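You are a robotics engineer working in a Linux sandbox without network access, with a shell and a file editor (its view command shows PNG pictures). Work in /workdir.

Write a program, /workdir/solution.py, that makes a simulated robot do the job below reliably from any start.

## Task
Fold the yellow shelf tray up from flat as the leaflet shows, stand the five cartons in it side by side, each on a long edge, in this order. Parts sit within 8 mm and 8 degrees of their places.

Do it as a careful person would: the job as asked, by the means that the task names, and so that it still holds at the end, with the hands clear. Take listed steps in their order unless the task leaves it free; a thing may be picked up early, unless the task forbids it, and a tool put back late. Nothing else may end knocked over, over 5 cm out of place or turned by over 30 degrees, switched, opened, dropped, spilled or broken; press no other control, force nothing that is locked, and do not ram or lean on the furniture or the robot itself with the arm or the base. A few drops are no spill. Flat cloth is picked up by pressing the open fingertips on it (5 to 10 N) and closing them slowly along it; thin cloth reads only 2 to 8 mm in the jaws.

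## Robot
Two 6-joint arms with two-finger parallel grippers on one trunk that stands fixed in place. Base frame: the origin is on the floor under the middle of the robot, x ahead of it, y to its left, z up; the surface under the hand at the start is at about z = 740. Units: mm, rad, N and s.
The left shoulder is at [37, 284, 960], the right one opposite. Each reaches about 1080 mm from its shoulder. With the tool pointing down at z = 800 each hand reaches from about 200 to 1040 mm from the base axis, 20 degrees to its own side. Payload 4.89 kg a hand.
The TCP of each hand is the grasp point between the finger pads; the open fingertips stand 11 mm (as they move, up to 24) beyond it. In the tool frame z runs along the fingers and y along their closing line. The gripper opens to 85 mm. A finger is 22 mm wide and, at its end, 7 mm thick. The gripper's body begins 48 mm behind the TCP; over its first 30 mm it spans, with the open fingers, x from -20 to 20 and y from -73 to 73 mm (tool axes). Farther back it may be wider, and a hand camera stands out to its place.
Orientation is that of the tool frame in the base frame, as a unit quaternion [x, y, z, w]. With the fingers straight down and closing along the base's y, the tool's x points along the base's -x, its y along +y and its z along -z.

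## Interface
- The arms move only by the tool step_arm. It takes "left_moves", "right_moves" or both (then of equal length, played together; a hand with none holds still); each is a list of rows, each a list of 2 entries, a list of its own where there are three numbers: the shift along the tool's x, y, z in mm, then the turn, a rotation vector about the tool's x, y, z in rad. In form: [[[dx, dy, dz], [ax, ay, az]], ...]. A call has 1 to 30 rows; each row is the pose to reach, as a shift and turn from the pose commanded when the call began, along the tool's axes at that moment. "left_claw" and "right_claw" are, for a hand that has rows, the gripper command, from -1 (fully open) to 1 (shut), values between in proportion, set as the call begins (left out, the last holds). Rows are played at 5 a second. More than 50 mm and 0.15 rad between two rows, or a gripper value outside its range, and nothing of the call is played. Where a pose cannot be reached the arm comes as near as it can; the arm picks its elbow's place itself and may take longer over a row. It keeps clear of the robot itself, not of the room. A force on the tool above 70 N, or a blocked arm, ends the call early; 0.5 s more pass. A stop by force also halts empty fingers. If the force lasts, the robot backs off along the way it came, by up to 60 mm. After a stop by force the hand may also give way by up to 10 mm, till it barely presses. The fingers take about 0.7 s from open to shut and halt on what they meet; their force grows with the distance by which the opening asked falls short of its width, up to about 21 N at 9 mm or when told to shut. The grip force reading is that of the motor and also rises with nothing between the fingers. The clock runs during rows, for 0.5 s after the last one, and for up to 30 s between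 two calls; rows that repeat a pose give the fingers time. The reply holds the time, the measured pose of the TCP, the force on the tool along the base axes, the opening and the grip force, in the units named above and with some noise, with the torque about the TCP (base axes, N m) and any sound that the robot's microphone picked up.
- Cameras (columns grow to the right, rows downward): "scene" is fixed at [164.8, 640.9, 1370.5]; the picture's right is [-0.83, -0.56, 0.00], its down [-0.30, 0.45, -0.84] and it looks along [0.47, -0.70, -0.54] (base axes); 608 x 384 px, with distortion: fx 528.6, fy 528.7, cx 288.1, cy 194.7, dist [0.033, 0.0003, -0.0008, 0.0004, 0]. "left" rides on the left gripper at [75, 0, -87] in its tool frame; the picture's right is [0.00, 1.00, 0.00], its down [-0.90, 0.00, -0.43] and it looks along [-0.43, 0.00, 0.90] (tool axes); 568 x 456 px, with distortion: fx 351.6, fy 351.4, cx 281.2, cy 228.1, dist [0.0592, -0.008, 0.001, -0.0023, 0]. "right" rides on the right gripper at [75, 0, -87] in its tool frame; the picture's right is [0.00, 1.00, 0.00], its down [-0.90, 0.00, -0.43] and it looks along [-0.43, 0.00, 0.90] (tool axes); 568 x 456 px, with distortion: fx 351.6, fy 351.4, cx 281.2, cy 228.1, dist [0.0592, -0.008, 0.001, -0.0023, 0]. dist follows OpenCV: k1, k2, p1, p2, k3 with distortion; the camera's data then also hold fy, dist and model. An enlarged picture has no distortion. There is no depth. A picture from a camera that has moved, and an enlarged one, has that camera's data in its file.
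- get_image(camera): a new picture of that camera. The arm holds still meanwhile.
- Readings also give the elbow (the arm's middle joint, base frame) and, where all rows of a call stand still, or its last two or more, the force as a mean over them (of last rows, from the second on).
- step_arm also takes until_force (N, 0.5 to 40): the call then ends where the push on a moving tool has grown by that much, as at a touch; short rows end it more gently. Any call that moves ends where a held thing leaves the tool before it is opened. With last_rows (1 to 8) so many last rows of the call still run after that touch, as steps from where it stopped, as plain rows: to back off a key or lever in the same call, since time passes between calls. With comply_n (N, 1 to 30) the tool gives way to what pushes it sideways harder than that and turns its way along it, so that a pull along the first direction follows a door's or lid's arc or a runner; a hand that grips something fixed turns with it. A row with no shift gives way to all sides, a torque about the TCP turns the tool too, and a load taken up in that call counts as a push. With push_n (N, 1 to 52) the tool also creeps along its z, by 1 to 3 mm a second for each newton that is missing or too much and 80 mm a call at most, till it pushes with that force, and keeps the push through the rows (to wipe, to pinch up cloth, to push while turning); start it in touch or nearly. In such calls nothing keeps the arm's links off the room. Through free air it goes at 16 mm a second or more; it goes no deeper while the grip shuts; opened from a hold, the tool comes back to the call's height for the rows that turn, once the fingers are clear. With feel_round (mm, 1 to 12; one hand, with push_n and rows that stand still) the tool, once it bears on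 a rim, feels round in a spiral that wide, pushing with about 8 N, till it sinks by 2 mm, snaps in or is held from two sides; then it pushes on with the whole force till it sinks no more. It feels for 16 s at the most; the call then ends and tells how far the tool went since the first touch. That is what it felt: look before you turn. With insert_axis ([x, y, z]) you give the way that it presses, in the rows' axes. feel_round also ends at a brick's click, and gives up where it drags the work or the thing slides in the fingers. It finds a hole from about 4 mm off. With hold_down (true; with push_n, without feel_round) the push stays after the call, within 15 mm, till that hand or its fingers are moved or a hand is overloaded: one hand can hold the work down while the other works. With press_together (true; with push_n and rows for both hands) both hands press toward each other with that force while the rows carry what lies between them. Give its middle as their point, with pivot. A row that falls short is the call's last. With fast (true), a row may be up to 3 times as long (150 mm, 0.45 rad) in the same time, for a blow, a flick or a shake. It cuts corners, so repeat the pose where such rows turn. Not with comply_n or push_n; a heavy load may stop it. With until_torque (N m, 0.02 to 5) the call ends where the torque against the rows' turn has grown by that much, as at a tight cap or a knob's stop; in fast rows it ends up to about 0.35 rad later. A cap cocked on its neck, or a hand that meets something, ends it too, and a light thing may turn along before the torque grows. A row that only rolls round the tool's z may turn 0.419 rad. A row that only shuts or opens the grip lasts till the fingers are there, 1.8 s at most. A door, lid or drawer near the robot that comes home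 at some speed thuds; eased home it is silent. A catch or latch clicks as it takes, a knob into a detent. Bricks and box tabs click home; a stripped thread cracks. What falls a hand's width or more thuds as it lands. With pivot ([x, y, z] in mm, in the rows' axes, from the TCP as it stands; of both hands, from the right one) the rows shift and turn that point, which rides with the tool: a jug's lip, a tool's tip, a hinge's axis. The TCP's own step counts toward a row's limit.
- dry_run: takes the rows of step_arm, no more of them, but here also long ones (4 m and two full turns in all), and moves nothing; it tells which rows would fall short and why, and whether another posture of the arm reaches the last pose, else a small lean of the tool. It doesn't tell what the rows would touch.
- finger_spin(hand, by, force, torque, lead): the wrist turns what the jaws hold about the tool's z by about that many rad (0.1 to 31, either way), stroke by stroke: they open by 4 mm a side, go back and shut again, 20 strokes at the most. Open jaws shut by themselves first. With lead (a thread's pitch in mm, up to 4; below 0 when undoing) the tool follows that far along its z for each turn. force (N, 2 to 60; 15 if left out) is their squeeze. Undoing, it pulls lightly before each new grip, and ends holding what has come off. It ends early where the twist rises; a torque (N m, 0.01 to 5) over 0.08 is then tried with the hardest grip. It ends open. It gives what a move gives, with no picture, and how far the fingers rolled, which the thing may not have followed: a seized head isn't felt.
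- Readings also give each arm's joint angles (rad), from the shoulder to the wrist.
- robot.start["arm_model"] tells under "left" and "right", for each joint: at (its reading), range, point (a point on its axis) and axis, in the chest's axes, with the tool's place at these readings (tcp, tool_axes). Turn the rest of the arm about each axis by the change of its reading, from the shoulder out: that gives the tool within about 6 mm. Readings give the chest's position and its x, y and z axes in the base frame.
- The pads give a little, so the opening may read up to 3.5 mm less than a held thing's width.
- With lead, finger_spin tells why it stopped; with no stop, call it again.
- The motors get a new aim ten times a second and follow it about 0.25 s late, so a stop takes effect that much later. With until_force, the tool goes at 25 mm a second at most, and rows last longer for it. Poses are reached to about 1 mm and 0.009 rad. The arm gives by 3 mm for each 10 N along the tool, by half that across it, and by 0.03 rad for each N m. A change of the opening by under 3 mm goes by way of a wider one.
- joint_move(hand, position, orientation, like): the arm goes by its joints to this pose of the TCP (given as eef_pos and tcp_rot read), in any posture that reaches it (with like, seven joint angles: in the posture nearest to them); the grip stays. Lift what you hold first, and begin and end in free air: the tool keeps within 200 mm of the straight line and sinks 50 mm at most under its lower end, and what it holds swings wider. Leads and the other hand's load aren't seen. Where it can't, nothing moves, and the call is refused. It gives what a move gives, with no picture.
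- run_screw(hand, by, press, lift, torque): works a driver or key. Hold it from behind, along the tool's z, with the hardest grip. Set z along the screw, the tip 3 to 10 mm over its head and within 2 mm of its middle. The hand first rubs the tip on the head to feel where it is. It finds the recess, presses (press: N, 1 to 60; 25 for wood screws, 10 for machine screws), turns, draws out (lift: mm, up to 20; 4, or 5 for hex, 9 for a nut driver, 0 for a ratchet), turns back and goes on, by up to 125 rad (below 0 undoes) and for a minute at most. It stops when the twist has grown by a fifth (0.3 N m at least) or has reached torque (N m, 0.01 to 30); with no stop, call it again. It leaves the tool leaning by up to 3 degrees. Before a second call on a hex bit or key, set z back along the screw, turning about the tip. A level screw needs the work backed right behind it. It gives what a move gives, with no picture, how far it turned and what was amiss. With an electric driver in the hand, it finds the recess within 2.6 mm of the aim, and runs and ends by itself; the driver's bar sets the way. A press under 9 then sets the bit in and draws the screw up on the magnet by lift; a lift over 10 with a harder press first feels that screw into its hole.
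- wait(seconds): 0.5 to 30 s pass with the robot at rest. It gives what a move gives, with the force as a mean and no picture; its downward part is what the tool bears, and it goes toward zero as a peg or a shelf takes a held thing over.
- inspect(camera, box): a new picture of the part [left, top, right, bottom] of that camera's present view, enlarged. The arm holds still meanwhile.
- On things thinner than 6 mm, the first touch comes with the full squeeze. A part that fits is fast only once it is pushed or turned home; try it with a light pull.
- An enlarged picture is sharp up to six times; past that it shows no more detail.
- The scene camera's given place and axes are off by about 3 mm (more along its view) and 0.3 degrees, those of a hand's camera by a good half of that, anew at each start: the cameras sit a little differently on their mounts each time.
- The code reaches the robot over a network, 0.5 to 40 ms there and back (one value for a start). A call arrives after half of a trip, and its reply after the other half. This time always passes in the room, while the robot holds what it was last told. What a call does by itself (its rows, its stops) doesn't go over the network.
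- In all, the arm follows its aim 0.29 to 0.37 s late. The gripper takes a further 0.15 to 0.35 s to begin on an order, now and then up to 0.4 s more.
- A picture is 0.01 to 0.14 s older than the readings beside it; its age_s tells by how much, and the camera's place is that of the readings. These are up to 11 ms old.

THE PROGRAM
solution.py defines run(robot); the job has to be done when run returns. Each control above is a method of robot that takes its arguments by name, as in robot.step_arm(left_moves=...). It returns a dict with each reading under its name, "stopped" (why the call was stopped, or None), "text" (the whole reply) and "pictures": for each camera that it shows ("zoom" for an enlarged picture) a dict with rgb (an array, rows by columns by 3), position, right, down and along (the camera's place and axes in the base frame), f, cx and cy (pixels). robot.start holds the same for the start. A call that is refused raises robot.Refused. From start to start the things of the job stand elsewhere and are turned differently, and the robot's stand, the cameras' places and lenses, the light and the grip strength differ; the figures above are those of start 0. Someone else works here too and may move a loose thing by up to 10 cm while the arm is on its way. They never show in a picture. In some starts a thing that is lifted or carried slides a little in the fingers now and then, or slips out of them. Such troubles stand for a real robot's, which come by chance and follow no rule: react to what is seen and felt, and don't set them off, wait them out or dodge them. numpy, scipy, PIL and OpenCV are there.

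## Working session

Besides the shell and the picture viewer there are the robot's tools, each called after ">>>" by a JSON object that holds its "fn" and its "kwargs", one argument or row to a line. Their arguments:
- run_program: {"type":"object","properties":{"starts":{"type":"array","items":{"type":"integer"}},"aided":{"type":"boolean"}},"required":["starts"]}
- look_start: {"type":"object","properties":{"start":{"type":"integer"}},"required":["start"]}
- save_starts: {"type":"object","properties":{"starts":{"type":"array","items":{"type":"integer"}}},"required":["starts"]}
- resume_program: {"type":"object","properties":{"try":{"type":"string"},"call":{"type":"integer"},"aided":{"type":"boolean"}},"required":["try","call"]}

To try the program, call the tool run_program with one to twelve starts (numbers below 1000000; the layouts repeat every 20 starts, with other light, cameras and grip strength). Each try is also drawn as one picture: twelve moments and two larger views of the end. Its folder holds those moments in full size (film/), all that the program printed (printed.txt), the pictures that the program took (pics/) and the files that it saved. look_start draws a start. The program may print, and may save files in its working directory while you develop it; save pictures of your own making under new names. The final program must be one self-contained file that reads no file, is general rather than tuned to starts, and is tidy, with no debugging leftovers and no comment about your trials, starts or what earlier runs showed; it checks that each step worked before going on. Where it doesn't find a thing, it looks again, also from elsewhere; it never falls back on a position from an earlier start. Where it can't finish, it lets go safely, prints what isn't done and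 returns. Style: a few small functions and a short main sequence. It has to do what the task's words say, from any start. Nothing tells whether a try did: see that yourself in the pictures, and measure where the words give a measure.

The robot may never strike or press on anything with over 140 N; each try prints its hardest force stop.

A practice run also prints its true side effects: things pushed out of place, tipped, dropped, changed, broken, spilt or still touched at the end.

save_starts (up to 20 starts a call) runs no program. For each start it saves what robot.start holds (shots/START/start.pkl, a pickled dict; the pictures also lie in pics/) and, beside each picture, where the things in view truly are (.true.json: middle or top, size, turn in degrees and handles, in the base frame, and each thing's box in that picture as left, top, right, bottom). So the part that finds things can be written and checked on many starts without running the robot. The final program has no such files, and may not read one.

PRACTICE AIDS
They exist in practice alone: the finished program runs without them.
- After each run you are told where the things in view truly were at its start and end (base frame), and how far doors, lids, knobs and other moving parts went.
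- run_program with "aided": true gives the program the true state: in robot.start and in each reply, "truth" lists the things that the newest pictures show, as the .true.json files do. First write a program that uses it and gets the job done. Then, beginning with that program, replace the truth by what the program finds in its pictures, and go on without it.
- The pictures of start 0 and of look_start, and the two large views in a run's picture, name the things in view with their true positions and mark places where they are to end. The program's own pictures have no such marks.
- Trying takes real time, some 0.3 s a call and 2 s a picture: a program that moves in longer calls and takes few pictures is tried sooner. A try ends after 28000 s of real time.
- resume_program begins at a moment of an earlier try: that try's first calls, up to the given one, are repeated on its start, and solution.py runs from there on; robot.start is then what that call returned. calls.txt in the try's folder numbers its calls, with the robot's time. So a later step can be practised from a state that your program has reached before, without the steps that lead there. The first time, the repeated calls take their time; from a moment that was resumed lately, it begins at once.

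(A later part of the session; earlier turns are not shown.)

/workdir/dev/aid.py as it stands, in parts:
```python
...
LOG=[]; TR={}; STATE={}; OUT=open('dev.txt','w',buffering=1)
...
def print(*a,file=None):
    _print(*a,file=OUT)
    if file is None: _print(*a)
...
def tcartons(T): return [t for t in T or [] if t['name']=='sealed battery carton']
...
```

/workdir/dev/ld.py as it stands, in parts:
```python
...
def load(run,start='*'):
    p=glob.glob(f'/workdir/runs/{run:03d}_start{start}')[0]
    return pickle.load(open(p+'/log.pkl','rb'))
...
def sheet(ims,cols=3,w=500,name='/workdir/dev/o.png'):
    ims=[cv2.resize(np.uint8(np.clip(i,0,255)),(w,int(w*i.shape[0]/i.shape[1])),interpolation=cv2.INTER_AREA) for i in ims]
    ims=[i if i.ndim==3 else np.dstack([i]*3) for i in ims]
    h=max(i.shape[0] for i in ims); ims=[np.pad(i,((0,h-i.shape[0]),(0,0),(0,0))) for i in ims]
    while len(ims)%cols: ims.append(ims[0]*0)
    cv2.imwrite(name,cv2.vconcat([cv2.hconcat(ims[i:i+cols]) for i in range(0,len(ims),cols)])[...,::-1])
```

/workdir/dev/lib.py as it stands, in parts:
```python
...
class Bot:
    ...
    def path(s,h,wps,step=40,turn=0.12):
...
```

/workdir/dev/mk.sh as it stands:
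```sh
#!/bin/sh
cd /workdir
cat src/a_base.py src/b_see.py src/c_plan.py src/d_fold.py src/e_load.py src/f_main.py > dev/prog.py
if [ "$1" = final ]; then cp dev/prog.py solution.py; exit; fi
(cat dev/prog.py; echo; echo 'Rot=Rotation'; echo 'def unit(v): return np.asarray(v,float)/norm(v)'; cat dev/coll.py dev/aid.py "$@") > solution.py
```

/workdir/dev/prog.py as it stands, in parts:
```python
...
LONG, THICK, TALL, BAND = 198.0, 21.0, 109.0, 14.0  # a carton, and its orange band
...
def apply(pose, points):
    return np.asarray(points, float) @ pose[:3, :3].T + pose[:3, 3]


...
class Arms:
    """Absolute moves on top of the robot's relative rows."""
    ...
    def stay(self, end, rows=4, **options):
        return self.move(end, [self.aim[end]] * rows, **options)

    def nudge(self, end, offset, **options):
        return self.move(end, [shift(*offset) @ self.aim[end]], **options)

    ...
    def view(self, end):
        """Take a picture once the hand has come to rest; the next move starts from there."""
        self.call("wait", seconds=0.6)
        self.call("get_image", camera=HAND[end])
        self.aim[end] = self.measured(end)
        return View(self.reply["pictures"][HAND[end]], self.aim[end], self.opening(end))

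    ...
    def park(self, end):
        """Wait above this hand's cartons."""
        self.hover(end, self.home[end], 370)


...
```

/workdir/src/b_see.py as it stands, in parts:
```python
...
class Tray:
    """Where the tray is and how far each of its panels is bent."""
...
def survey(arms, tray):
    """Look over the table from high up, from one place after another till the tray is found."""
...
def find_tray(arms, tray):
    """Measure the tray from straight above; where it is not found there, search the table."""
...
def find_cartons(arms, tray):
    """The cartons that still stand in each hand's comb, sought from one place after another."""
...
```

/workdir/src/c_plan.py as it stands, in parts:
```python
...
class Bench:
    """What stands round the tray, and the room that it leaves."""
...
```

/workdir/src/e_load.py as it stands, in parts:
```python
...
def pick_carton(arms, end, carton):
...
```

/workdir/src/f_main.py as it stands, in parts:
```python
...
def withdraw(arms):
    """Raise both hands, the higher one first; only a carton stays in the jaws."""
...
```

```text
truly, at the start (base frame, mm): yellow shelf tray middle [589.0, 5.0, 741.0], turned 49.0 degrees; sealed battery carton middle [569.0, 473.0, 800.0], turned -31.0 degrees; sealed battery carton middle [540.0, 425.0, 800.0], turned -31.0 degrees; sealed battery carton middle [512.0, 377.0, 800.0], turned -31.0 degrees; sealed battery carton middle [566.0, -245.0, 800.0], turned 3.0 degrees; sealed battery carton middle [569.0, -301.0, 800.0], turned 3.0 degrees; yellow shelf tray left front ear middle [564.0, -145.0, 741.0], turned to -0.0 degrees (shut 90.0, open 0.0); yellow shelf tray left wall top middle [482.0, -118.0, 741.0], turned to -0.0 degrees (shut 90.0, open 0.0); yellow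 shelf tray left outer wall middle [501.0, -96.0, 741.0], turned to 0.0 degrees (shut 90.0, open 0.0); yellow shelf tray left inner wall middle [464.0, -139.0, 741.0], turned to -0.0 degrees (shut 90.0, open 0.0); carton comb middle [567.0, -273.0, 755.0], turned -87.0 degrees; yellow shelf tray left back ear middle [444.0, -41.0, 741.0], turned to 0.0 degrees (shut 90.0, open 0.0); yellow shelf tray front wall middle [650.0, -49.0, 741.0], turned to -0.0 degrees (shut 90.0, open 0.0); yellow shelf tray back wall middle [528.0, 58.0, 741.0], turned to -0.0 degrees (shut 90.0, open 0.0); carton comb middle [540.0, 425.0, 755.0], turned -121.0 degrees; yellow shelf tray right back ear middle [614.0, 154.0, 741.0], turned to 0.0 degrees (shut 90.0, open 0.0)
truly, at the end (base frame, mm): sealed battery carton middle [500.0, 94.0, 796.0], turned -90.0 degrees; sealed battery carton middle [520.0, 95.0, 796.0], turned -90.0 degrees; sealed battery carton middle [541.0, 94.0, 796.0], turned -90.0 degrees; sealed battery carton middle [479.0, 95.0, 796.0], turned -90.0 degrees; sealed battery carton middle [458.0, 95.0, 796.0], turned -90.0 degrees; carton comb middle [567.0, -273.0, 755.0], turned -87.0 degrees; carton comb middle [540.0, 425.0, 755.0], turned -121.0 degrees; yellow shelf tray right wall top middle [498.0, 199.0, 793.0], turned to 88.2 degrees (shut 90.0, open 0.0); yellow shelf tray left wall top middle [499.0, -12.0, 793.0], turned to 87.9 degrees (shut 90.0, open 0.0); yellow shelf tray right outer wall middle [498.0, 201.0, 767.0], turned to 89.5 degrees (shut 90.0, open 0.0); yellow shelf tray right inner wall middle [498.0, 196.0, 768.0], turned to 91.0 degrees (shut 90.0, open 0.0)
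truly, parts that move: yellow shelf tray left front ear turns from 90 (shut) to 0 (open) degrees: -0 at the start, -51.6 to 151.4 on the way, 89.5 at the end; yellow shelf tray left wall top turns from 90 (shut) to 0 (open) degrees: -0 at the start, -0 to 103.8 on the way, 87.9 at the end; yellow shelf tray left outer wall turns from 90 (shut) to 0 (open) degrees: 0 at the start, 0 to 90.8 on the way, 89.5 at the end; yellow shelf tray left inner wall turns from 90 (shut) to 0 (open) degrees: -0 at the start, -0 to 104.8 on the way, 92.3 at the end; yellow shelf tray left back ear turns from 90 (shut) to 0 (open) degrees: 0 at the start, -42.9 to 155.4 on the way, 89.5 at the end; yellow shelf tray front wall turns from 90 (shut) to 0 (open) degrees: -0 at the start, -0 to 155.3 on the way, 90.9 at the end; yellow shelf tray back wall turns from 90 (shut) to 0 (open) degrees: -0 at the start, -0 to 153.2 on the way, 89.5 at the end; yellow shelf tray right back ear turns from 90 (shut) to 0 (open) degrees: 0 at the start, -42.9 to 154.8 on the way, 89.5 at the end
The tray is folded and holds the five cartons.

start 207: the program ran to its end; ended at 894 s after 467 calls; force stops 0; side effects: none; picture: runs/062_start207/film.png
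truly, at the start (base frame, mm): yellow shelf tray middle [706.0, -24.0, 741.0], turned -91.0 degrees; sealed battery carton middle [794.0, 347.0, 800.0], turned -8.0 degrees; sealed battery carton middle [786.0, 292.0, 800.0], turned -8.0 degrees; sealed battery carton middle [779.0, 236.0, 800.0], turned -8.0 degrees; sealed battery carton middle [663.0, -314.0, 800.0], turned -35.0 degrees; sealed battery carton middle [631.0, -360.0, 800.0], turned -35.0 degrees; carton comb middle [647.0, -337.0, 755.0], turned -125.0 degrees; yellow shelf tray right inner wall middle [701.0, -214.0, 741.0], turned to -0.0 degrees (shut 90.0, open 0.0); yellow shelf tray right wall top middle [702.0, -186.0, 741.0], turned to -0.0 degrees (shut 90.0, open 0.0); yellow shelf tray right outer wall middle [703.0, -158.0, 741.0], turned to 0.0 degrees (shut 90.0, open 0.0); yellow shelf tray left front ear middle [629.0, 107.0, 741.0], turned to -0.0 degrees (shut 90.0, open 0.0); yellow shelf tray right back ear middle [782.0, -155.0, 741.0], turned to 0.0 degrees (shut 90.0, open 0.0); yellow shelf tray right front ear middle [623.0, -151.0, 741.0], turned to 0.0 degrees (shut 90.0, open 0.0); yellow shelf tray left inner wall middle [710.0, 166.0, 741.0], turned to -0.0 degrees (shut 90.0, open 0.0); yellow shelf tray left wall top middle [709.0, 139.0, 741.0], turned to -0.0 degrees (shut 90.0, open 0.0); yellow shelf tray left outer wall middle [709.0, 110.0, 741.0], turned to 0.0 degrees (shut 90.0, open 0.0)
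truly, at the end (base frame, mm): sealed battery carton middle [680.0, -70.0, 796.0], turned -85.0 degrees; sealed battery carton middle [700.0, -66.0, 796.0], turned -85.0 degrees; sealed battery carton middle [720.0, -64.0, 796.0], turned -85.0 degrees; sealed battery carton middle [659.0, -71.0, 796.0], turned -85.0 degrees; sealed battery carton middle [637.0, -74.0, 796.0], turned -84.0 degrees; carton comb middle [647.0, -337.0, 755.0], turned -125.0 degrees; carton comb middle [786.0, 292.0, 755.0], turned -98.0 degrees; yellow shelf tray right wall top middle [688.0, -176.0, 793.0], turned to 87.0 degrees (shut 90.0, open 0.0); yellow shelf tray right outer wall middle [689.0, -178.0, 767.0], turned to 89.5 degrees (shut 90.0, open 0.0)
truly, parts that move: yellow shelf tray right inner wall turns from 90 (shut) to 0 (open) degrees: -0 at the start, -0 to 108.2 on the way, 92.2 at the end; yellow shelf tray right wall top turns from 90 (shut) to 0 (open) degrees: -0 at the start, -0.9 to 88.5 on the way, 87 at the end; yellow shelf tray right outer wall turns from 90 (shut) to 0 (open) degrees: 0 at the start, 0 to 91 on the way, 89.5 at the end; yellow shelf tray left front ear turns from 90 (shut) to 0 (open) degrees: -0 at the start, -31.6 to 152.3 on the way, 89.5 at the end; yellow shelf tray right back ear turns from 90 (shut) to 0 (open) degrees: 0 at the start, -49.1 to 151.8 on the way, 89.5 at the end; yellow shelf tray right front ear turns from 90 (shut) to 0 (open) degrees: 0 at the start, -31.6 to 156 on the way, 89.5 at the end; yellow shelf tray left inner wall turns from 90 (shut) to 0 (open) degrees: -0 at the start, -0 to 104 on the way, 91.3 at the end; yellow shelf tray left wall top turns from 90 (shut) to 0 (open) degrees: -0 at the start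, -0 to 104.2 on the way, 88.8 at the end
The tray is folded and holds the five cartons.

start 208: the program ran to its end; ended at 947 s after 484 calls; force stops 0; side effects: none; picture: runs/062_start208/film.png
truly, at the start (base frame, mm): yellow shelf tray middle [519.0, 55.0, 741.0], turned -137.0 degrees; sealed battery carton middle [537.0, 418.0, 800.0], turned 15.0 degrees; sealed battery carton middle [551.0, 364.0, 800.0], turned 15.0 degrees; sealed battery carton middle [565.0, 310.0, 800.0], turned 15.0 degrees; sealed battery carton middle [600.0, -229.0, 800.0], turned -8.0 degrees; sealed battery carton middle [593.0, -284.0, 800.0], turned -8.0 degrees; carton comb middle [551.0, 364.0, 755.0], turned -75.0 degrees; yellow shelf tray left front ear middle [560.0, 201.0, 741.0], turned to -0.0 degrees (shut 90.0, open 0.0); yellow shelf tray left inner wall middle [659.0, 184.0, 741.0], turned to -0.0 degrees (shut 90.0, open 0.0); yellow shelf tray left wall top middle [638.0, 165.0, 741.0], turned to -0.0 degrees (shut 90.0, open 0.0); yellow shelf tray left outer wall middle [617.0, 146.0, 741.0], turned to 0.0 degrees (shut 90.0, open 0.0); yellow shelf tray right back ear middle [477.0, -91.0, 741.0], turned to 0.0 degrees (shut 90.0, open 0.0); yellow shelf tray back wall middle [574.0, -5.0, 741.0], turned to -0.0 degrees (shut 90.0, open 0.0); carton comb middle [597.0, -256.0, 755.0], turned -98.0 degrees; yellow shelf tray front wall middle [464.0, 115.0, 741.0], turned to -0.0 degrees (shut 90.0, open 0.0); yellow shelf tray left back ear middle [668.0, 84.0, 741.0], turned to 0.0 degrees (shut 90.0, open 0.0)
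truly, at the end (base frame, mm): sealed battery carton middle [424.0, 64.0, 796.0], turned -91.0 degrees; sealed battery carton middle [444.0, 64.0, 796.0], turned -91.0 degrees; sealed battery carton middle [465.0, 62.0, 796.0], turned -91.0 degrees; sealed battery carton middle [403.0, 64.0, 796.0], turned -91.0 degrees; sealed battery carton middle [381.0, 66.0, 796.0], turned -91.0 degrees; carton comb middle [597.0, -256.0, 755.0], turned -98.0 degrees; carton comb middle [551.0, 364.0, 755.0], turned -75.0 degrees; yellow shelf tray left wall top middle [424.0, 170.0, 793.0], turned to 87.5 degrees (shut 90.0, open 0.0); yellow shelf tray right wall top middle [420.0, -42.0, 793.0], turned to 88.6 degrees (shut 90.0, open 0.0); yellow shelf tray left outer wall middle [424.0, 172.0, 767.0], turned to 89.5 degrees (shut 90.0, open 0.0)
truly, parts that move: yellow shelf tray left front ear turns from 90 (shut) to 0 (open) degrees: -0 at the start, -46.1 to 156.7 on the way, 89.7 at the end; yellow shelf tray left inner wall turns from 90 (shut) to 0 (open) degrees: -0 at the start, -0 to 106.8 on the way, 91.7 at the end; yellow shelf tray left wall top turns from 90 (shut) to 0 (open) degrees: -0 at the start, -0 to 103.2 on the way, 87.5 at the end; yellow shelf tray left outer wall turns from 90 (shut) to 0 (open) degrees: 0 at the start, 0 to 90.9 on the way, 89.5 at the end; yellow shelf tray right back ear turns from 90 (shut) to 0 (open) degrees: 0 at the start, -49 to 150.2 on the way, 89.5 at the end; yellow shelf tray back wall turns from 90 (shut) to 0 (open) degrees: -0 at the start, -0 to 154.6 on the way, 91.2 at the end; yellow shelf tray front wall turns from 90 (shut) to 0 (open) degrees: -0 at the start, -0 to 153.9 on the way, 91.3 at the end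; yellow shelf tray left back ear turns from 90 (shut) to 0 (open) degrees: 0 at the start, -49 to 157.8 on the way, 89.6 at the end
The tray is folded and holds the five cartons.

start 209: the program ran to its end; ended at 967 s after 499 calls; force stops 0; side effects: none; picture: runs/062_start209/film.png
truly, at the start (base frame, mm): yellow shelf tray middle [583.0, -75.0, 741.0], turned -138.0 degrees; sealed battery carton middle [624.0, 380.0, 800.0], turned -33.0 degrees; sealed battery carton middle [594.0, 333.0, 800.0], turned -33.0 degrees; sealed battery carton middle [564.0, 285.0, 800.0], turned -33.0 degrees; sealed battery carton middle [573.0, -287.0, 800.0], turned 22.0 degrees; sealed battery carton middle [594.0, -339.0, 800.0], turned 22.0 degrees; yellow shelf tray left front ear middle [626.0, 70.0, 741.0], turned to -0.0 degrees (shut 90.0, open 0.0); carton comb middle [584.0, -313.0, 755.0], turned -68.0 degrees; carton comb middle [594.0, 333.0, 755.0], turned -123.0 degrees; yellow shelf tray front wall middle [529.0, -15.0, 741.0], turned to -0.0 degrees (shut 90.0, open 0.0); yellow shelf tray right back ear middle [540.0, -221.0, 741.0], turned to 0.0 degrees (shut 90.0, open 0.0); yellow shelf tray left outer wall middle [683.0, 14.0, 741.0], turned to 0.0 degrees (shut 90.0, open 0.0); yellow shelf tray left wall top middle [704.0, 33.0, 741.0], turned to -0.0 degrees (shut 90.0, open 0.0); yellow shelf tray left inner wall middle [724.0, 52.0, 741.0], turned to -0.0 degrees (shut 90.0, open 0.0); yellow shelf tray back wall middle [637.0, -136.0, 741.0], turned to -0.0 degrees (shut 90.0, open 0.0); yellow shelf tray right outer wall middle [483.0, -165.0, 741.0], turned to 0.0 degrees (shut 90.0, open 0.0)
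truly, at the end (base frame, mm): sealed battery carton middle [478.0, 16.0, 796.0], turned -91.0 degrees; sealed battery carton middle [498.0, 16.0, 796.0], turned -91.0 degrees; sealed battery carton middle [519.0, 14.0, 796.0], turned -91.0 degrees; sealed battery carton middle [457.0, 17.0, 796.0], turned -91.0 degrees; sealed battery carton middle [436.0, 18.0, 796.0], turned -91.0 degrees; carton comb middle [584.0, -313.0, 755.0], turned -68.0 degrees; carton comb middle [594.0, 333.0, 755.0], turned -123.0 degrees; yellow shelf tray right wall top middle [474.0, -90.0, 793.0], turned to 88.2 degrees (shut 90.0, open 0.0); yellow shelf tray left wall top middle [478.0, 121.0, 793.0], turned to 87.5 degrees (shut 90.0, open 0.0); yellow shelf tray right outer wall middle [474.0, -92.0, 767.0], turned to 89.5 degrees (shut 90.0, open 0.0); yellow shelf tray right inner wall middle [474.0, -88.0, 768.0], turned to 92.0 degrees (shut 90.0, open 0.0)
truly, parts that move: yellow shelf tray left front ear turns from 90 (shut) to 0 (open) degrees: -0 at the start, -51.6 to 152.4 on the way, 89.5 at the end; yellow shelf tray front wall turns from 90 (shut) to 0 (open) degrees: -0 at the start, -0 to 155.3 on the way, 89.6 at the end; yellow shelf tray right back ear turns from 90 (shut) to 0 (open) degrees: 0 at the start, -48 to 154.9 on the way, 89.5 at the end; yellow shelf tray left outer wall turns from 90 (shut) to 0 (open) degrees: 0 at the start, 0 to 90.6 on the way, 89.5 at the end; yellow shelf tray left wall top turns from 90 (shut) to 0 (open) degrees: -0 at the start, -0 to 103.3 on the way, 87.5 at the end; yellow shelf tray left inner wall turns from 90 (shut) to 0 (open) degrees: -0 at the start, -0 to 106.3 on the way, 91.7 at the end; yellow shelf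 tray back wall turns from 90 (shut) to 0 (open) degrees: -0 at the start, -0 to 154.4 on the way, 90.7 at the end; yellow shelf tray right outer wall turns from 90 (shut) to 0 (open) degrees: 0 at the start, 0 to 90.7 on the way, 89.5 at the end
Trouble: the carton slipped out of the right hand.
The tray is folded and holds the five cartons.

start 210: the program ran to its end; ended at 945 s after 479 calls; force stops 0; side effects: none; picture: runs/062_start210/film.png
truly, at the start (base frame, mm): yellow shelf tray middle [652.0, -161.0, 741.0], turned -119.0 degrees; sealed battery carton middle [671.0, 312.0, 800.0], turned 30.0 degrees; sealed battery carton middle [699.0, 264.0, 800.0], turned 30.0 degrees; sealed battery carton middle [726.0, 215.0, 800.0], turned 30.0 degrees; sealed battery carton middle [695.0, -379.0, 800.0], turned 8.0 degrees; sealed battery carton middle [703.0, -435.0, 800.0], turned 8.0 degrees; carton comb middle [699.0, 264.0, 755.0], turned -60.0 degrees; yellow shelf tray left front ear middle [646.0, -10.0, 741.0], turned to -0.0 degrees (shut 90.0, open 0.0); yellow shelf tray left inner wall middle [745.0, 5.0, 741.0], turned to -0.0 degrees (shut 90.0, open 0.0); yellow shelf tray left wall top middle [731.0, -19.0, 741.0], turned to -0.0 degrees (shut 90.0, open 0.0); yellow shelf tray left outer wall middle [717.0, -44.0, 741.0], turned to 0.0 degrees (shut 90.0, open 0.0); yellow shelf tray right inner wall middle [560.0, -327.0, 741.0], turned to -0.0 degrees (shut 90.0, open 0.0); yellow shelf tray right wall top middle [574.0, -303.0, 741.0], turned to -0.0 degrees (shut 90.0, open 0.0); yellow shelf tray front wall middle [581.0, -122.0, 741.0], turned to -0.0 degrees (shut 90.0, open 0.0); yellow shelf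 tray right outer wall middle [587.0, -278.0, 741.0], turned to 0.0 degrees (shut 90.0, open 0.0); yellow shelf tray right front ear middle [520.0, -236.0, 741.0], turned to 0.0 degrees (shut 90.0, open 0.0)
truly, at the end (base frame, mm): sealed battery carton middle [607.0, -134.0, 796.0], turned -90.0 degrees; sealed battery carton middle [627.0, -134.0, 796.0], turned -90.0 degrees; sealed battery carton middle [648.0, -133.0, 796.0], turned -90.0 degrees; sealed battery carton middle [586.0, -136.0, 796.0], turned -90.0 degrees; sealed battery carton middle [565.0, -136.0, 796.0], turned -90.0 degrees; carton comb middle [699.0, -407.0, 755.0], turned -82.0 degrees; carton comb middle [699.0, 264.0, 755.0], turned -60.0 degrees; yellow shelf tray right wall top middle [605.0, -240.0, 793.0], turned to 88.6 degrees (shut 90.0, open 0.0); yellow shelf tray right outer wall middle [605.0, -243.0, 767.0], turned to 89.5 degrees (shut 90.0, open 0.0)
truly, parts that move: yellow shelf tray left front ear turns from 90 (shut) to 0 (open) degrees: -0 at the start, -51.7 to 154.2 on the way, 89.5 at the end; yellow shelf tray left inner wall turns from 90 (shut) to 0 (open) degrees: -0 at the start, -0 to 105.4 on the way, 91.7 at the end; yellow shelf tray left wall top turns from 90 (shut) to 0 (open) degrees: -0 at the start, -0 to 103.7 on the way, 88.4 at the end; yellow shelf tray left outer wall turns from 90 (shut) to 0 (open) degrees: 0 at the start, -0.1 to 90.9 on the way, 89.5 at the end; yellow shelf tray right inner wall turns from 90 (shut) to 0 (open) degrees: -0 at the start, -0 to 103.5 on the way, 90.6 at the end; yellow shelf tray right wall top turns from 90 (shut) to 0 (open) degrees: -0 at the start, -0 to 103.7 on the way, 88.6 at the end; yellow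 shelf tray front wall turns from 90 (shut) to 0 (open) degrees: -0 at the start, -0 to 155.3 on the way, 90 at the end; yellow shelf tray right outer wall turns from 90 (shut) to 0 (open) degrees: 0 at the start, -0.1 to 91 on the way, 89.5 at the end
The tray is folded and holds the five cartons.

start 211: the program ran to its end; ended at 941 s after 483 calls; force stops 0; side effects: none; picture: runs/062_start211/film.png
truly, at the start (base frame, mm): yellow shelf tray middle [616.0, 107.0, 741.0], turned -115.0 degrees; sealed battery carton middle [621.0, 473.0, 800.0], turned 9.0 degrees; sealed battery carton middle [630.0, 418.0, 800.0], turned 9.0 degrees; sealed battery carton middle [638.0, 362.0, 800.0], turned 9.0 degrees; sealed battery carton middle [527.0, -165.0, 800.0], turned -10.0 degrees; sealed battery carton middle [518.0, -220.0, 800.0], turned -10.0 degrees; yellow shelf tray right inner wall middle [536.0, -65.0, 741.0], turned to -0.0 degrees (shut 90.0, open 0.0); yellow shelf tray right wall top middle [548.0, -40.0, 741.0], turned to -0.0 degrees (shut 90.0, open 0.0); yellow shelf tray right outer wall middle [560.0, -14.0, 741.0], turned to 0.0 degrees (shut 90.0, open 0.0); carton comb middle [522.0, -192.0, 755.0], turned -100.0 degrees; yellow shelf tray right back ear middle [634.0, -43.0, 741.0], turned to 0.0 degrees (shut 90.0, open 0.0); yellow shelf tray right front ear middle [490.0, 23.0, 741.0], turned to 0.0 degrees (shut 90.0, open 0.0); carton comb middle [630.0, 418.0, 755.0], turned -81.0 degrees; yellow shelf tray left inner wall middle [696.0, 280.0, 741.0], turned to -0.0 degrees (shut 90.0, open 0.0); yellow shelf tray back wall middle [690.0, 73.0, 741.0], turned to -0.0 degrees (shut 90.0, open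 0.0); yellow shelf tray left wall top middle [684.0, 255.0, 741.0], turned to -0.0 degrees (shut 90.0, open 0.0)
truly, at the end (base frame, mm): sealed battery carton middle [666.0, 129.0, 796.0], turned -85.0 degrees; sealed battery carton middle [687.0, 131.0, 796.0], turned -85.0 degrees; sealed battery carton middle [707.0, 134.0, 796.0], turned -85.0 degrees; sealed battery carton middle [646.0, 129.0, 796.0], turned -85.0 degrees; sealed battery carton middle [623.0, 126.0, 796.0], turned -85.0 degrees; carton comb middle [522.0, -192.0, 755.0], turned -100.0 degrees; carton comb middle [630.0, 418.0, 755.0], turned -81.0 degrees; yellow shelf tray left wall top middle [655.0, 234.0, 793.0], turned to 87.4 degrees (shut 90.0, open 0.0); yellow shelf tray left outer wall middle [654.0, 236.0, 767.0], turned to 89.5 degrees (shut 90.0, open 0.0); yellow shelf tray right wall top middle [674.0, 23.0, 793.0], turned to 88.5 degrees (shut 90.0, open 0.0)
truly, parts that move: yellow shelf tray right inner wall turns from 90 (shut) to 0 (open) degrees: -0 at the start, -0 to 106.9 on the way, 91.6 at the end; yellow shelf tray right wall top turns from 90 (shut) to 0 (open) degrees: -0 at the start, -0 to 103.4 on the way, 88.5 at the end; yellow shelf tray right outer wall turns from 90 (shut) to 0 (open) degrees: 0 at the start, -0.1 to 90.8 on the way, 89.5 at the end; yellow shelf tray right back ear turns from 90 (shut) to 0 (open) degrees: 0 at the start, -43.5 to 152.2 on the way, 89.5 at the end; yellow shelf tray right front ear turns from 90 (shut) to 0 (open) degrees: 0 at the start, -46.5 to 154.4 on the way, 89.5 at the end; yellow shelf tray left inner wall turns from 90 (shut) to 0 (open) degrees: -0 at the start, -0 to 106.4 on the way, 92 at the end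; yellow shelf tray back wall turns from 90 (shut) to 0 (open) degrees: -0 at the start, -0 to 153.4 on the way, 90.7 at the end; yellow shelf tray left wall top turns from 90 (shut) to 0 (open) degrees: -0 at the start, -0 to 102.4 on the way, 87.4 at the end
The tray is folded and holds the five cartons.
```

```bash
cd /workdir; cp solution.py dev/final_v1.py; ls runs/062_start209 runs/062_start209/pics | head -20; ls runs/062_start209/pics | wc -l; python3 - <<'E'
import cv2,glob,numpy as np
ims=[cv2.imread(f'runs/062_start{s}/film.png') for s in range(200,212)]
print(ims[0].shape, sorted(glob.glob('runs/062_start209/film/*')))
E
grep -v "step_arm\|wait\|get_image" runs/062_start209/calls.txt | head
```

```text
runs/062_start209:
calls.txt
film
film.png
pics
printed.txt
solution.py

runs/062_start209/pics:
000_left.json
000_left.png
000_right.json
000_right.png
000_scene.json
000_scene.png
005_left.json
005_left.png
007_right.json
007_right.png
012_right.json
182
(1000, 1280, 3) ['runs/062_start209/film/00_0s.png', 'runs/062_start209/film/01_34s.png', 'runs/062_start209/film/02_63s.png', 'runs/062_start209/film/03_105s.png', 'runs/062_start209/film/04_150s.png', 'runs/062_start209/film/05_228s.png', 'runs/062_start209/film/06_289s.png', 'runs/062_start209/film/07_420s.png', 'runs/062_start209/film/08_586s.png', 'runs/062_start209/film/09_767s.png', 'runs/062_start209/film/10_852s.png', 'runs/062_start209/film/11_967s.png']
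```

View /workdir/runs/062_start209/film.png

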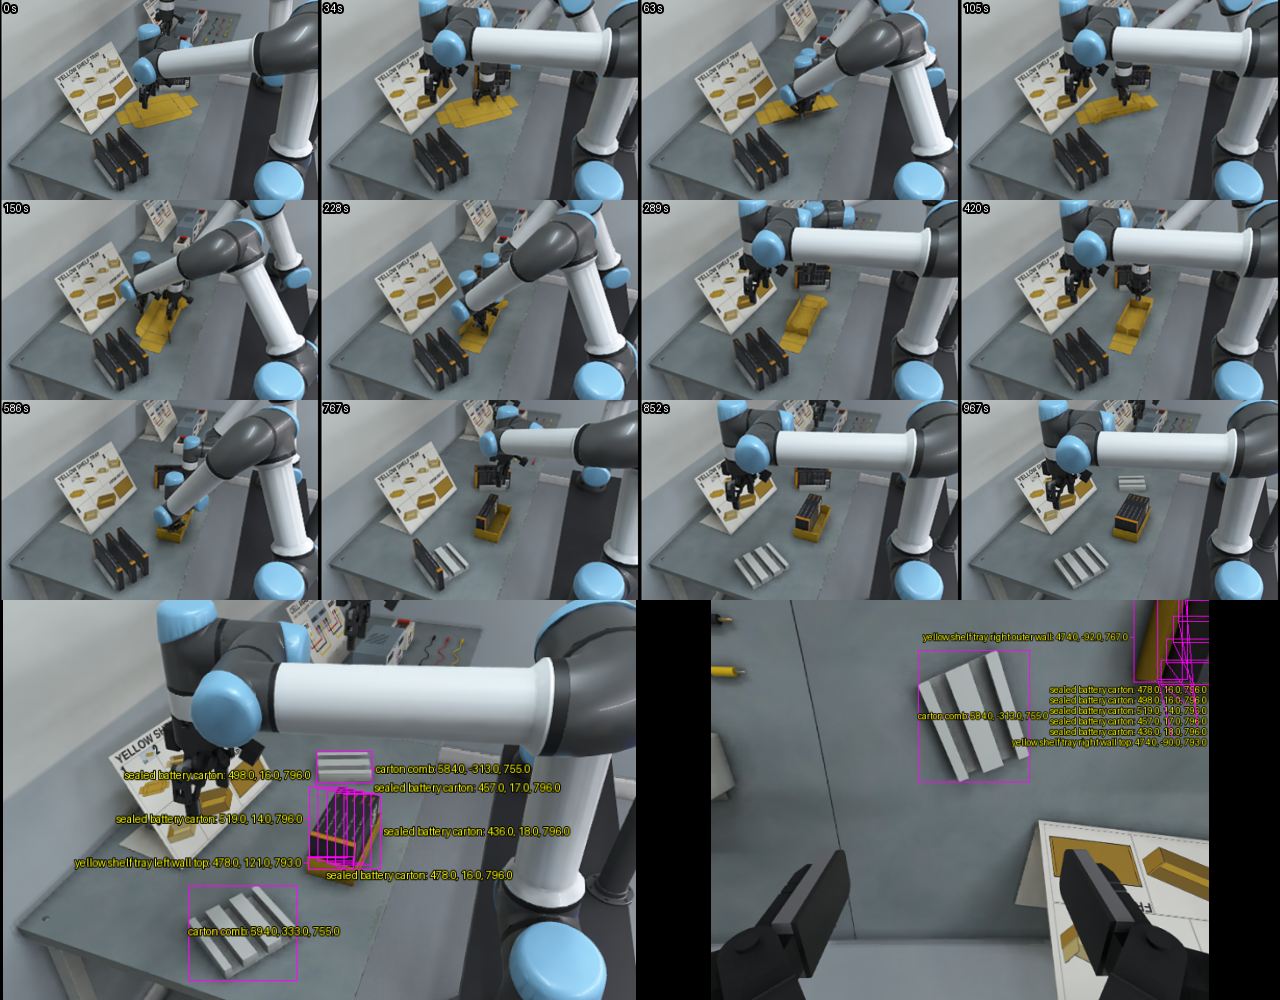

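```bash
cd /workdir; python3 - <<'E'
import sys; sys.path.insert(0,'dev')
from ld import *
import json,os
for s,lo,hi in ((209,425,470),(204,395,526)):
    d=f'runs/062_start{s}'; T={int(l.split()[0]):float(l.split()[1]) for l in open(d+'/calls.txt')}
    out=[]
    for f in sorted(glob.glob(d+'/pics/*.json')):
        n=int(os.path.basename(f)[:3])
        if lo<=n<=hi: out.append(f"{n}{os.path.basename(f)[4]}@{T[n]:.0f}:z{json.load(open(f))['position'][2]-740:.0f}")
    print(s,' '.join(out))
E
sed -n '435,455p' runs/062_start209/calls.txt | tr '\n' ';'
```

```text
209 425l@841:z359 428l@847:z468 430r@848:z467 433l@853:z249 438l@858:z207 443l@865:z336 447l@873:z269 450l@880:z205 458l@894:z359 461l@902:z468 463r@904:z467 466r@909:z246
204 395r@802:z468 398l@809:z249 403l@816:z206 408l@826:z337 412l@833:z269 416l@839:z206 424r@856:z361 426l@857:z468 429r@862:z469 432l@866:z248 437l@873:z208 443l@880:z336 447l@888:z268 450l@895:z204 458r@911:z356 466r@921:z359 469r@924:z192 477r@934:z358 479l@941:z469 482r@948:z468 485l@952:z247 490l@962:z207 496l@968:z334 500l@973:z270 503l@978:z204 511r@992:z359 513l@993:z470 516r@1001:z470 519r@1007:z246 525r@1017:z206
435 854.5 s get_image;436 857.3 s step_arm;437 858.4 s wait;438 858.4 s get_image;439 859.6 s step_arm;440 861.5 s step_arm;441 863.6 s step_arm;442 864.7 s wait;443 864.7 s get_image;444 866.3 s step_arm;445 867.6 s step_arm;446 871.7 s step_arm;447 872.8 s wait;448 872.9 s get_image;449 876.3 s step_arm;450 879.8 s step_arm;451 880.9 s wait;452 881.0 s get_image;453 886.5 s step_arm;454 887.6 s wait;455 887.7 s get_image;
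```

```bash
cd /workdir; python3 - <<'E'
import sys; sys.path.insert(0,'dev')
from ld import *
import json,os
ims=[cv2.imread(f'runs/062_start204/pics/{n}.png')[...,::-1] for n in ('447_right','450_right','458_right','466_right','469_right','477_right')]
sheet(ims)
for s in (209,):
    d=f'runs/062_start{s}'; T={int(l.split()[0]):float(l.split()[1]) for l in open(d+'/calls.txt')}
    out=[]
    for f in sorted(glob.glob(d+'/pics/*.json')):
        n=int(os.path.basename(f)[:3])
        if 330<=n: out.append(f"{n}{os.path.basename(f)[4]}@{T[n]:.0f}:z{json.load(open(f))['position'][2]-740:.0f}")
    print(s,' '.join(out))
E
ls runs/062_start204/pics | grep png | tail -26 | tr '\n' ' '
```

```text
469_right.png 477_right.png 479_left.png 482_right.png 485_left.png 490_left.png 496_left.png 500_left.png 503_left.png 511_right.png 513_left.png 516_right.png 519_right.png 525_right.png 530_right.png 534_right.png 537_right.png 544_right.png 546_left.png 549_right.png 552_right.png 558_right.png 563_right.png 567_right.png 571_right.png 576_right.png [ WARN:0@0.290] global loadsave.cpp:275 findDecoder imread_('runs/062_start204/pics/447_right.png'): can't open/read file: check file path/integrity
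Traceback (most recent call last):
  File "<stdin>", line 4, in <module>
TypeError: 'NoneType' object is not subscriptable
```

```bash
cd /workdir; python3 - <<'E'
import sys; sys.path.insert(0,'dev')
from ld import *
import json,os
ims=[cv2.imread(f'runs/062_start204/pics/{n}.png')[...,::-1] for n in ('447_left','450_left','458_right','466_right','469_right','477_right')]
sheet(ims)
for s in (209,):
    d=f'runs/062_start{s}'
    out=[]
    for f in sorted(glob.glob(d+'/pics/*.json')):
        n=int(os.path.basename(f)[:3])
        if 360<=n: out.append(f"{n}{os.path.basename(f)[4]}:z{json.load(open(f))['position'][2]-740:.0f}")
    print(s,' '.join(out))
E
```

```text
209 361l:z468 363r:z467 366l:z248 371l:z208 376l:z336 381l:z271 384l:z207 391l:z360 394l:z470 396r:z467 399l:z248 405l:z207 410l:z337 414l:z268 417l:z205 425l:z359 428l:z468 430r:z467 433l:z249 438l:z207 443l:z336 447l:z269 450l:z205 458l:z359 461l:z468 463r:z467 466r:z246 471r:z206 480l:z360 484l:z471 486r:z467 489r:z248 494r:z206 499r:z335 503r:z274 506r:z208 515l:z357 518l:z472 520r:z467 523r:z247 528r:z206 533r:z337 537r:z274 541r:z222 548l:z360
```

View /workdir/dev/o.png

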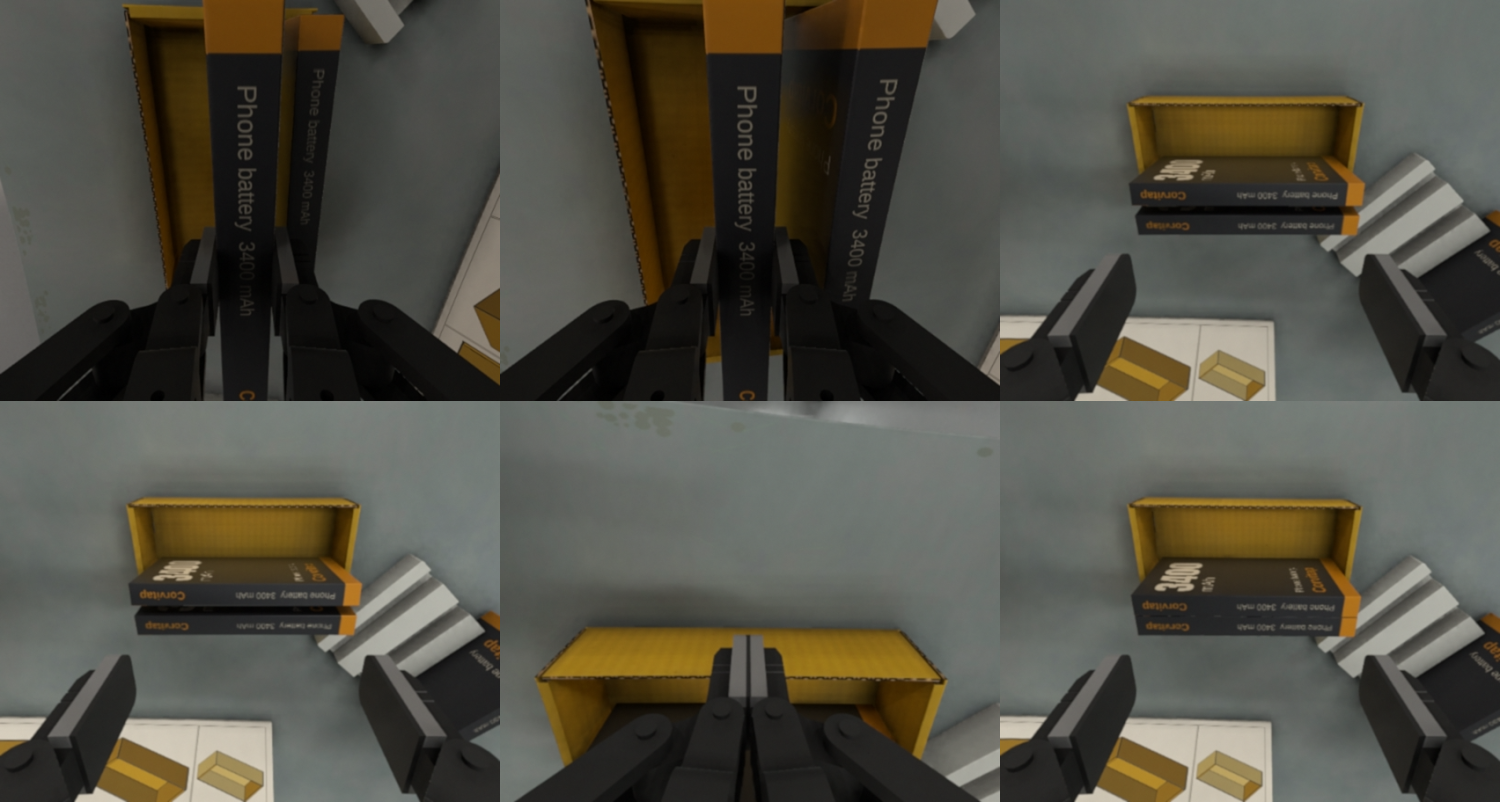

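```bash
cd /workdir; cat > dev/x10.py <<'E'

def run(robot):
    arms,tray,bench=Arms(robot),Tray(),Bench()
    bench.leaflet=survey(arms,tray); find_tray(arms,tray)
    rng=np.random.default_rng(int(tray.place[0]*100))
    for n in range(5):
        end=1 if n<3 else -1
        if n in (0,3):
            found=find_cartons(arms,tray) if n==0 else found
            todo=sorted(found[end],key=lambda c:norm(c[:2,3]-tray.place[:2]))
        c=todo.pop(0)
        try:
            pick_carton(arms,end,c)
            h=rng.choice([30,60,98,98]); arms.nudge(end,(0,0,h)); d=0
            if h==98 and rng.random()<.4:
                d=rng.uniform(15,80); w=tray.place[:2]-(125,0)-c[:2,3]; arms.nudge(end,(*(w/norm(w)*d),0))
            arms.stay(end,6,jaws=THICK+1.5); arms.stay(end,3,jaws=40); arms.park(end)
            v=arms.view(end)
            print(n,'h',h,'d',round(d),[(apply(inv(c),t['centre']).round()[:2].tolist(),t['centre'][2]-740,t['tilt']) for t in tcartons(v.truth) if t['tilt']>3 or abs(t['centre'][2]-800)>3],file=OUT)
        except Trouble as t: print(n,t,file=OUT); withdraw(arms)
    pickle.dump(LOG,open('log.pkl','wb'))
E
dev/mk.sh dev/x10.py; python3 -c "
import json;d=json.load(open(sorted(__import__('glob').glob('shots/*/pics/*right.true.json'))[0]));print([t for t in (d if isinstance(d,list) else d['things']) if 'comb' in t['name'] or 'carton' in t['name']][:4])"
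```

```text
[{'name': 'sealed battery carton', 'centre': [718.0, 324.0, 800.0], 'size': [198.0, 21.0, 109.0], 'yaw': -33.0, 'tilt': 0, 'foot_top_z': [746.0, 855.0]}, {'name': 'sealed battery carton', 'centre': [688.0, 277.0, 800.0], 'size': [198.0, 21.0, 109.0], 'yaw': -33.0, 'tilt': 0, 'foot_top_z': [746.0, 855.0]}, {'name': 'sealed battery carton', 'centre': [657.0, 230.0, 800.0], 'size': [198.0, 21.0, 109.0], 'yaw': -33.0, 'tilt': 0, 'foot_top_z': [746.0, 855.0], 'box': [565, 285, 572, 296]}, {'name': 'sealed battery carton', 'centre': [648.0, -410.0, 800.0], 'size': [198.0, 21.0, 109.0], 'yaw': -2.0, 'tilt': 0, 'foot_top_z': [746.0, 855.0], 'box': [70, 160, 157, 306]}]
```

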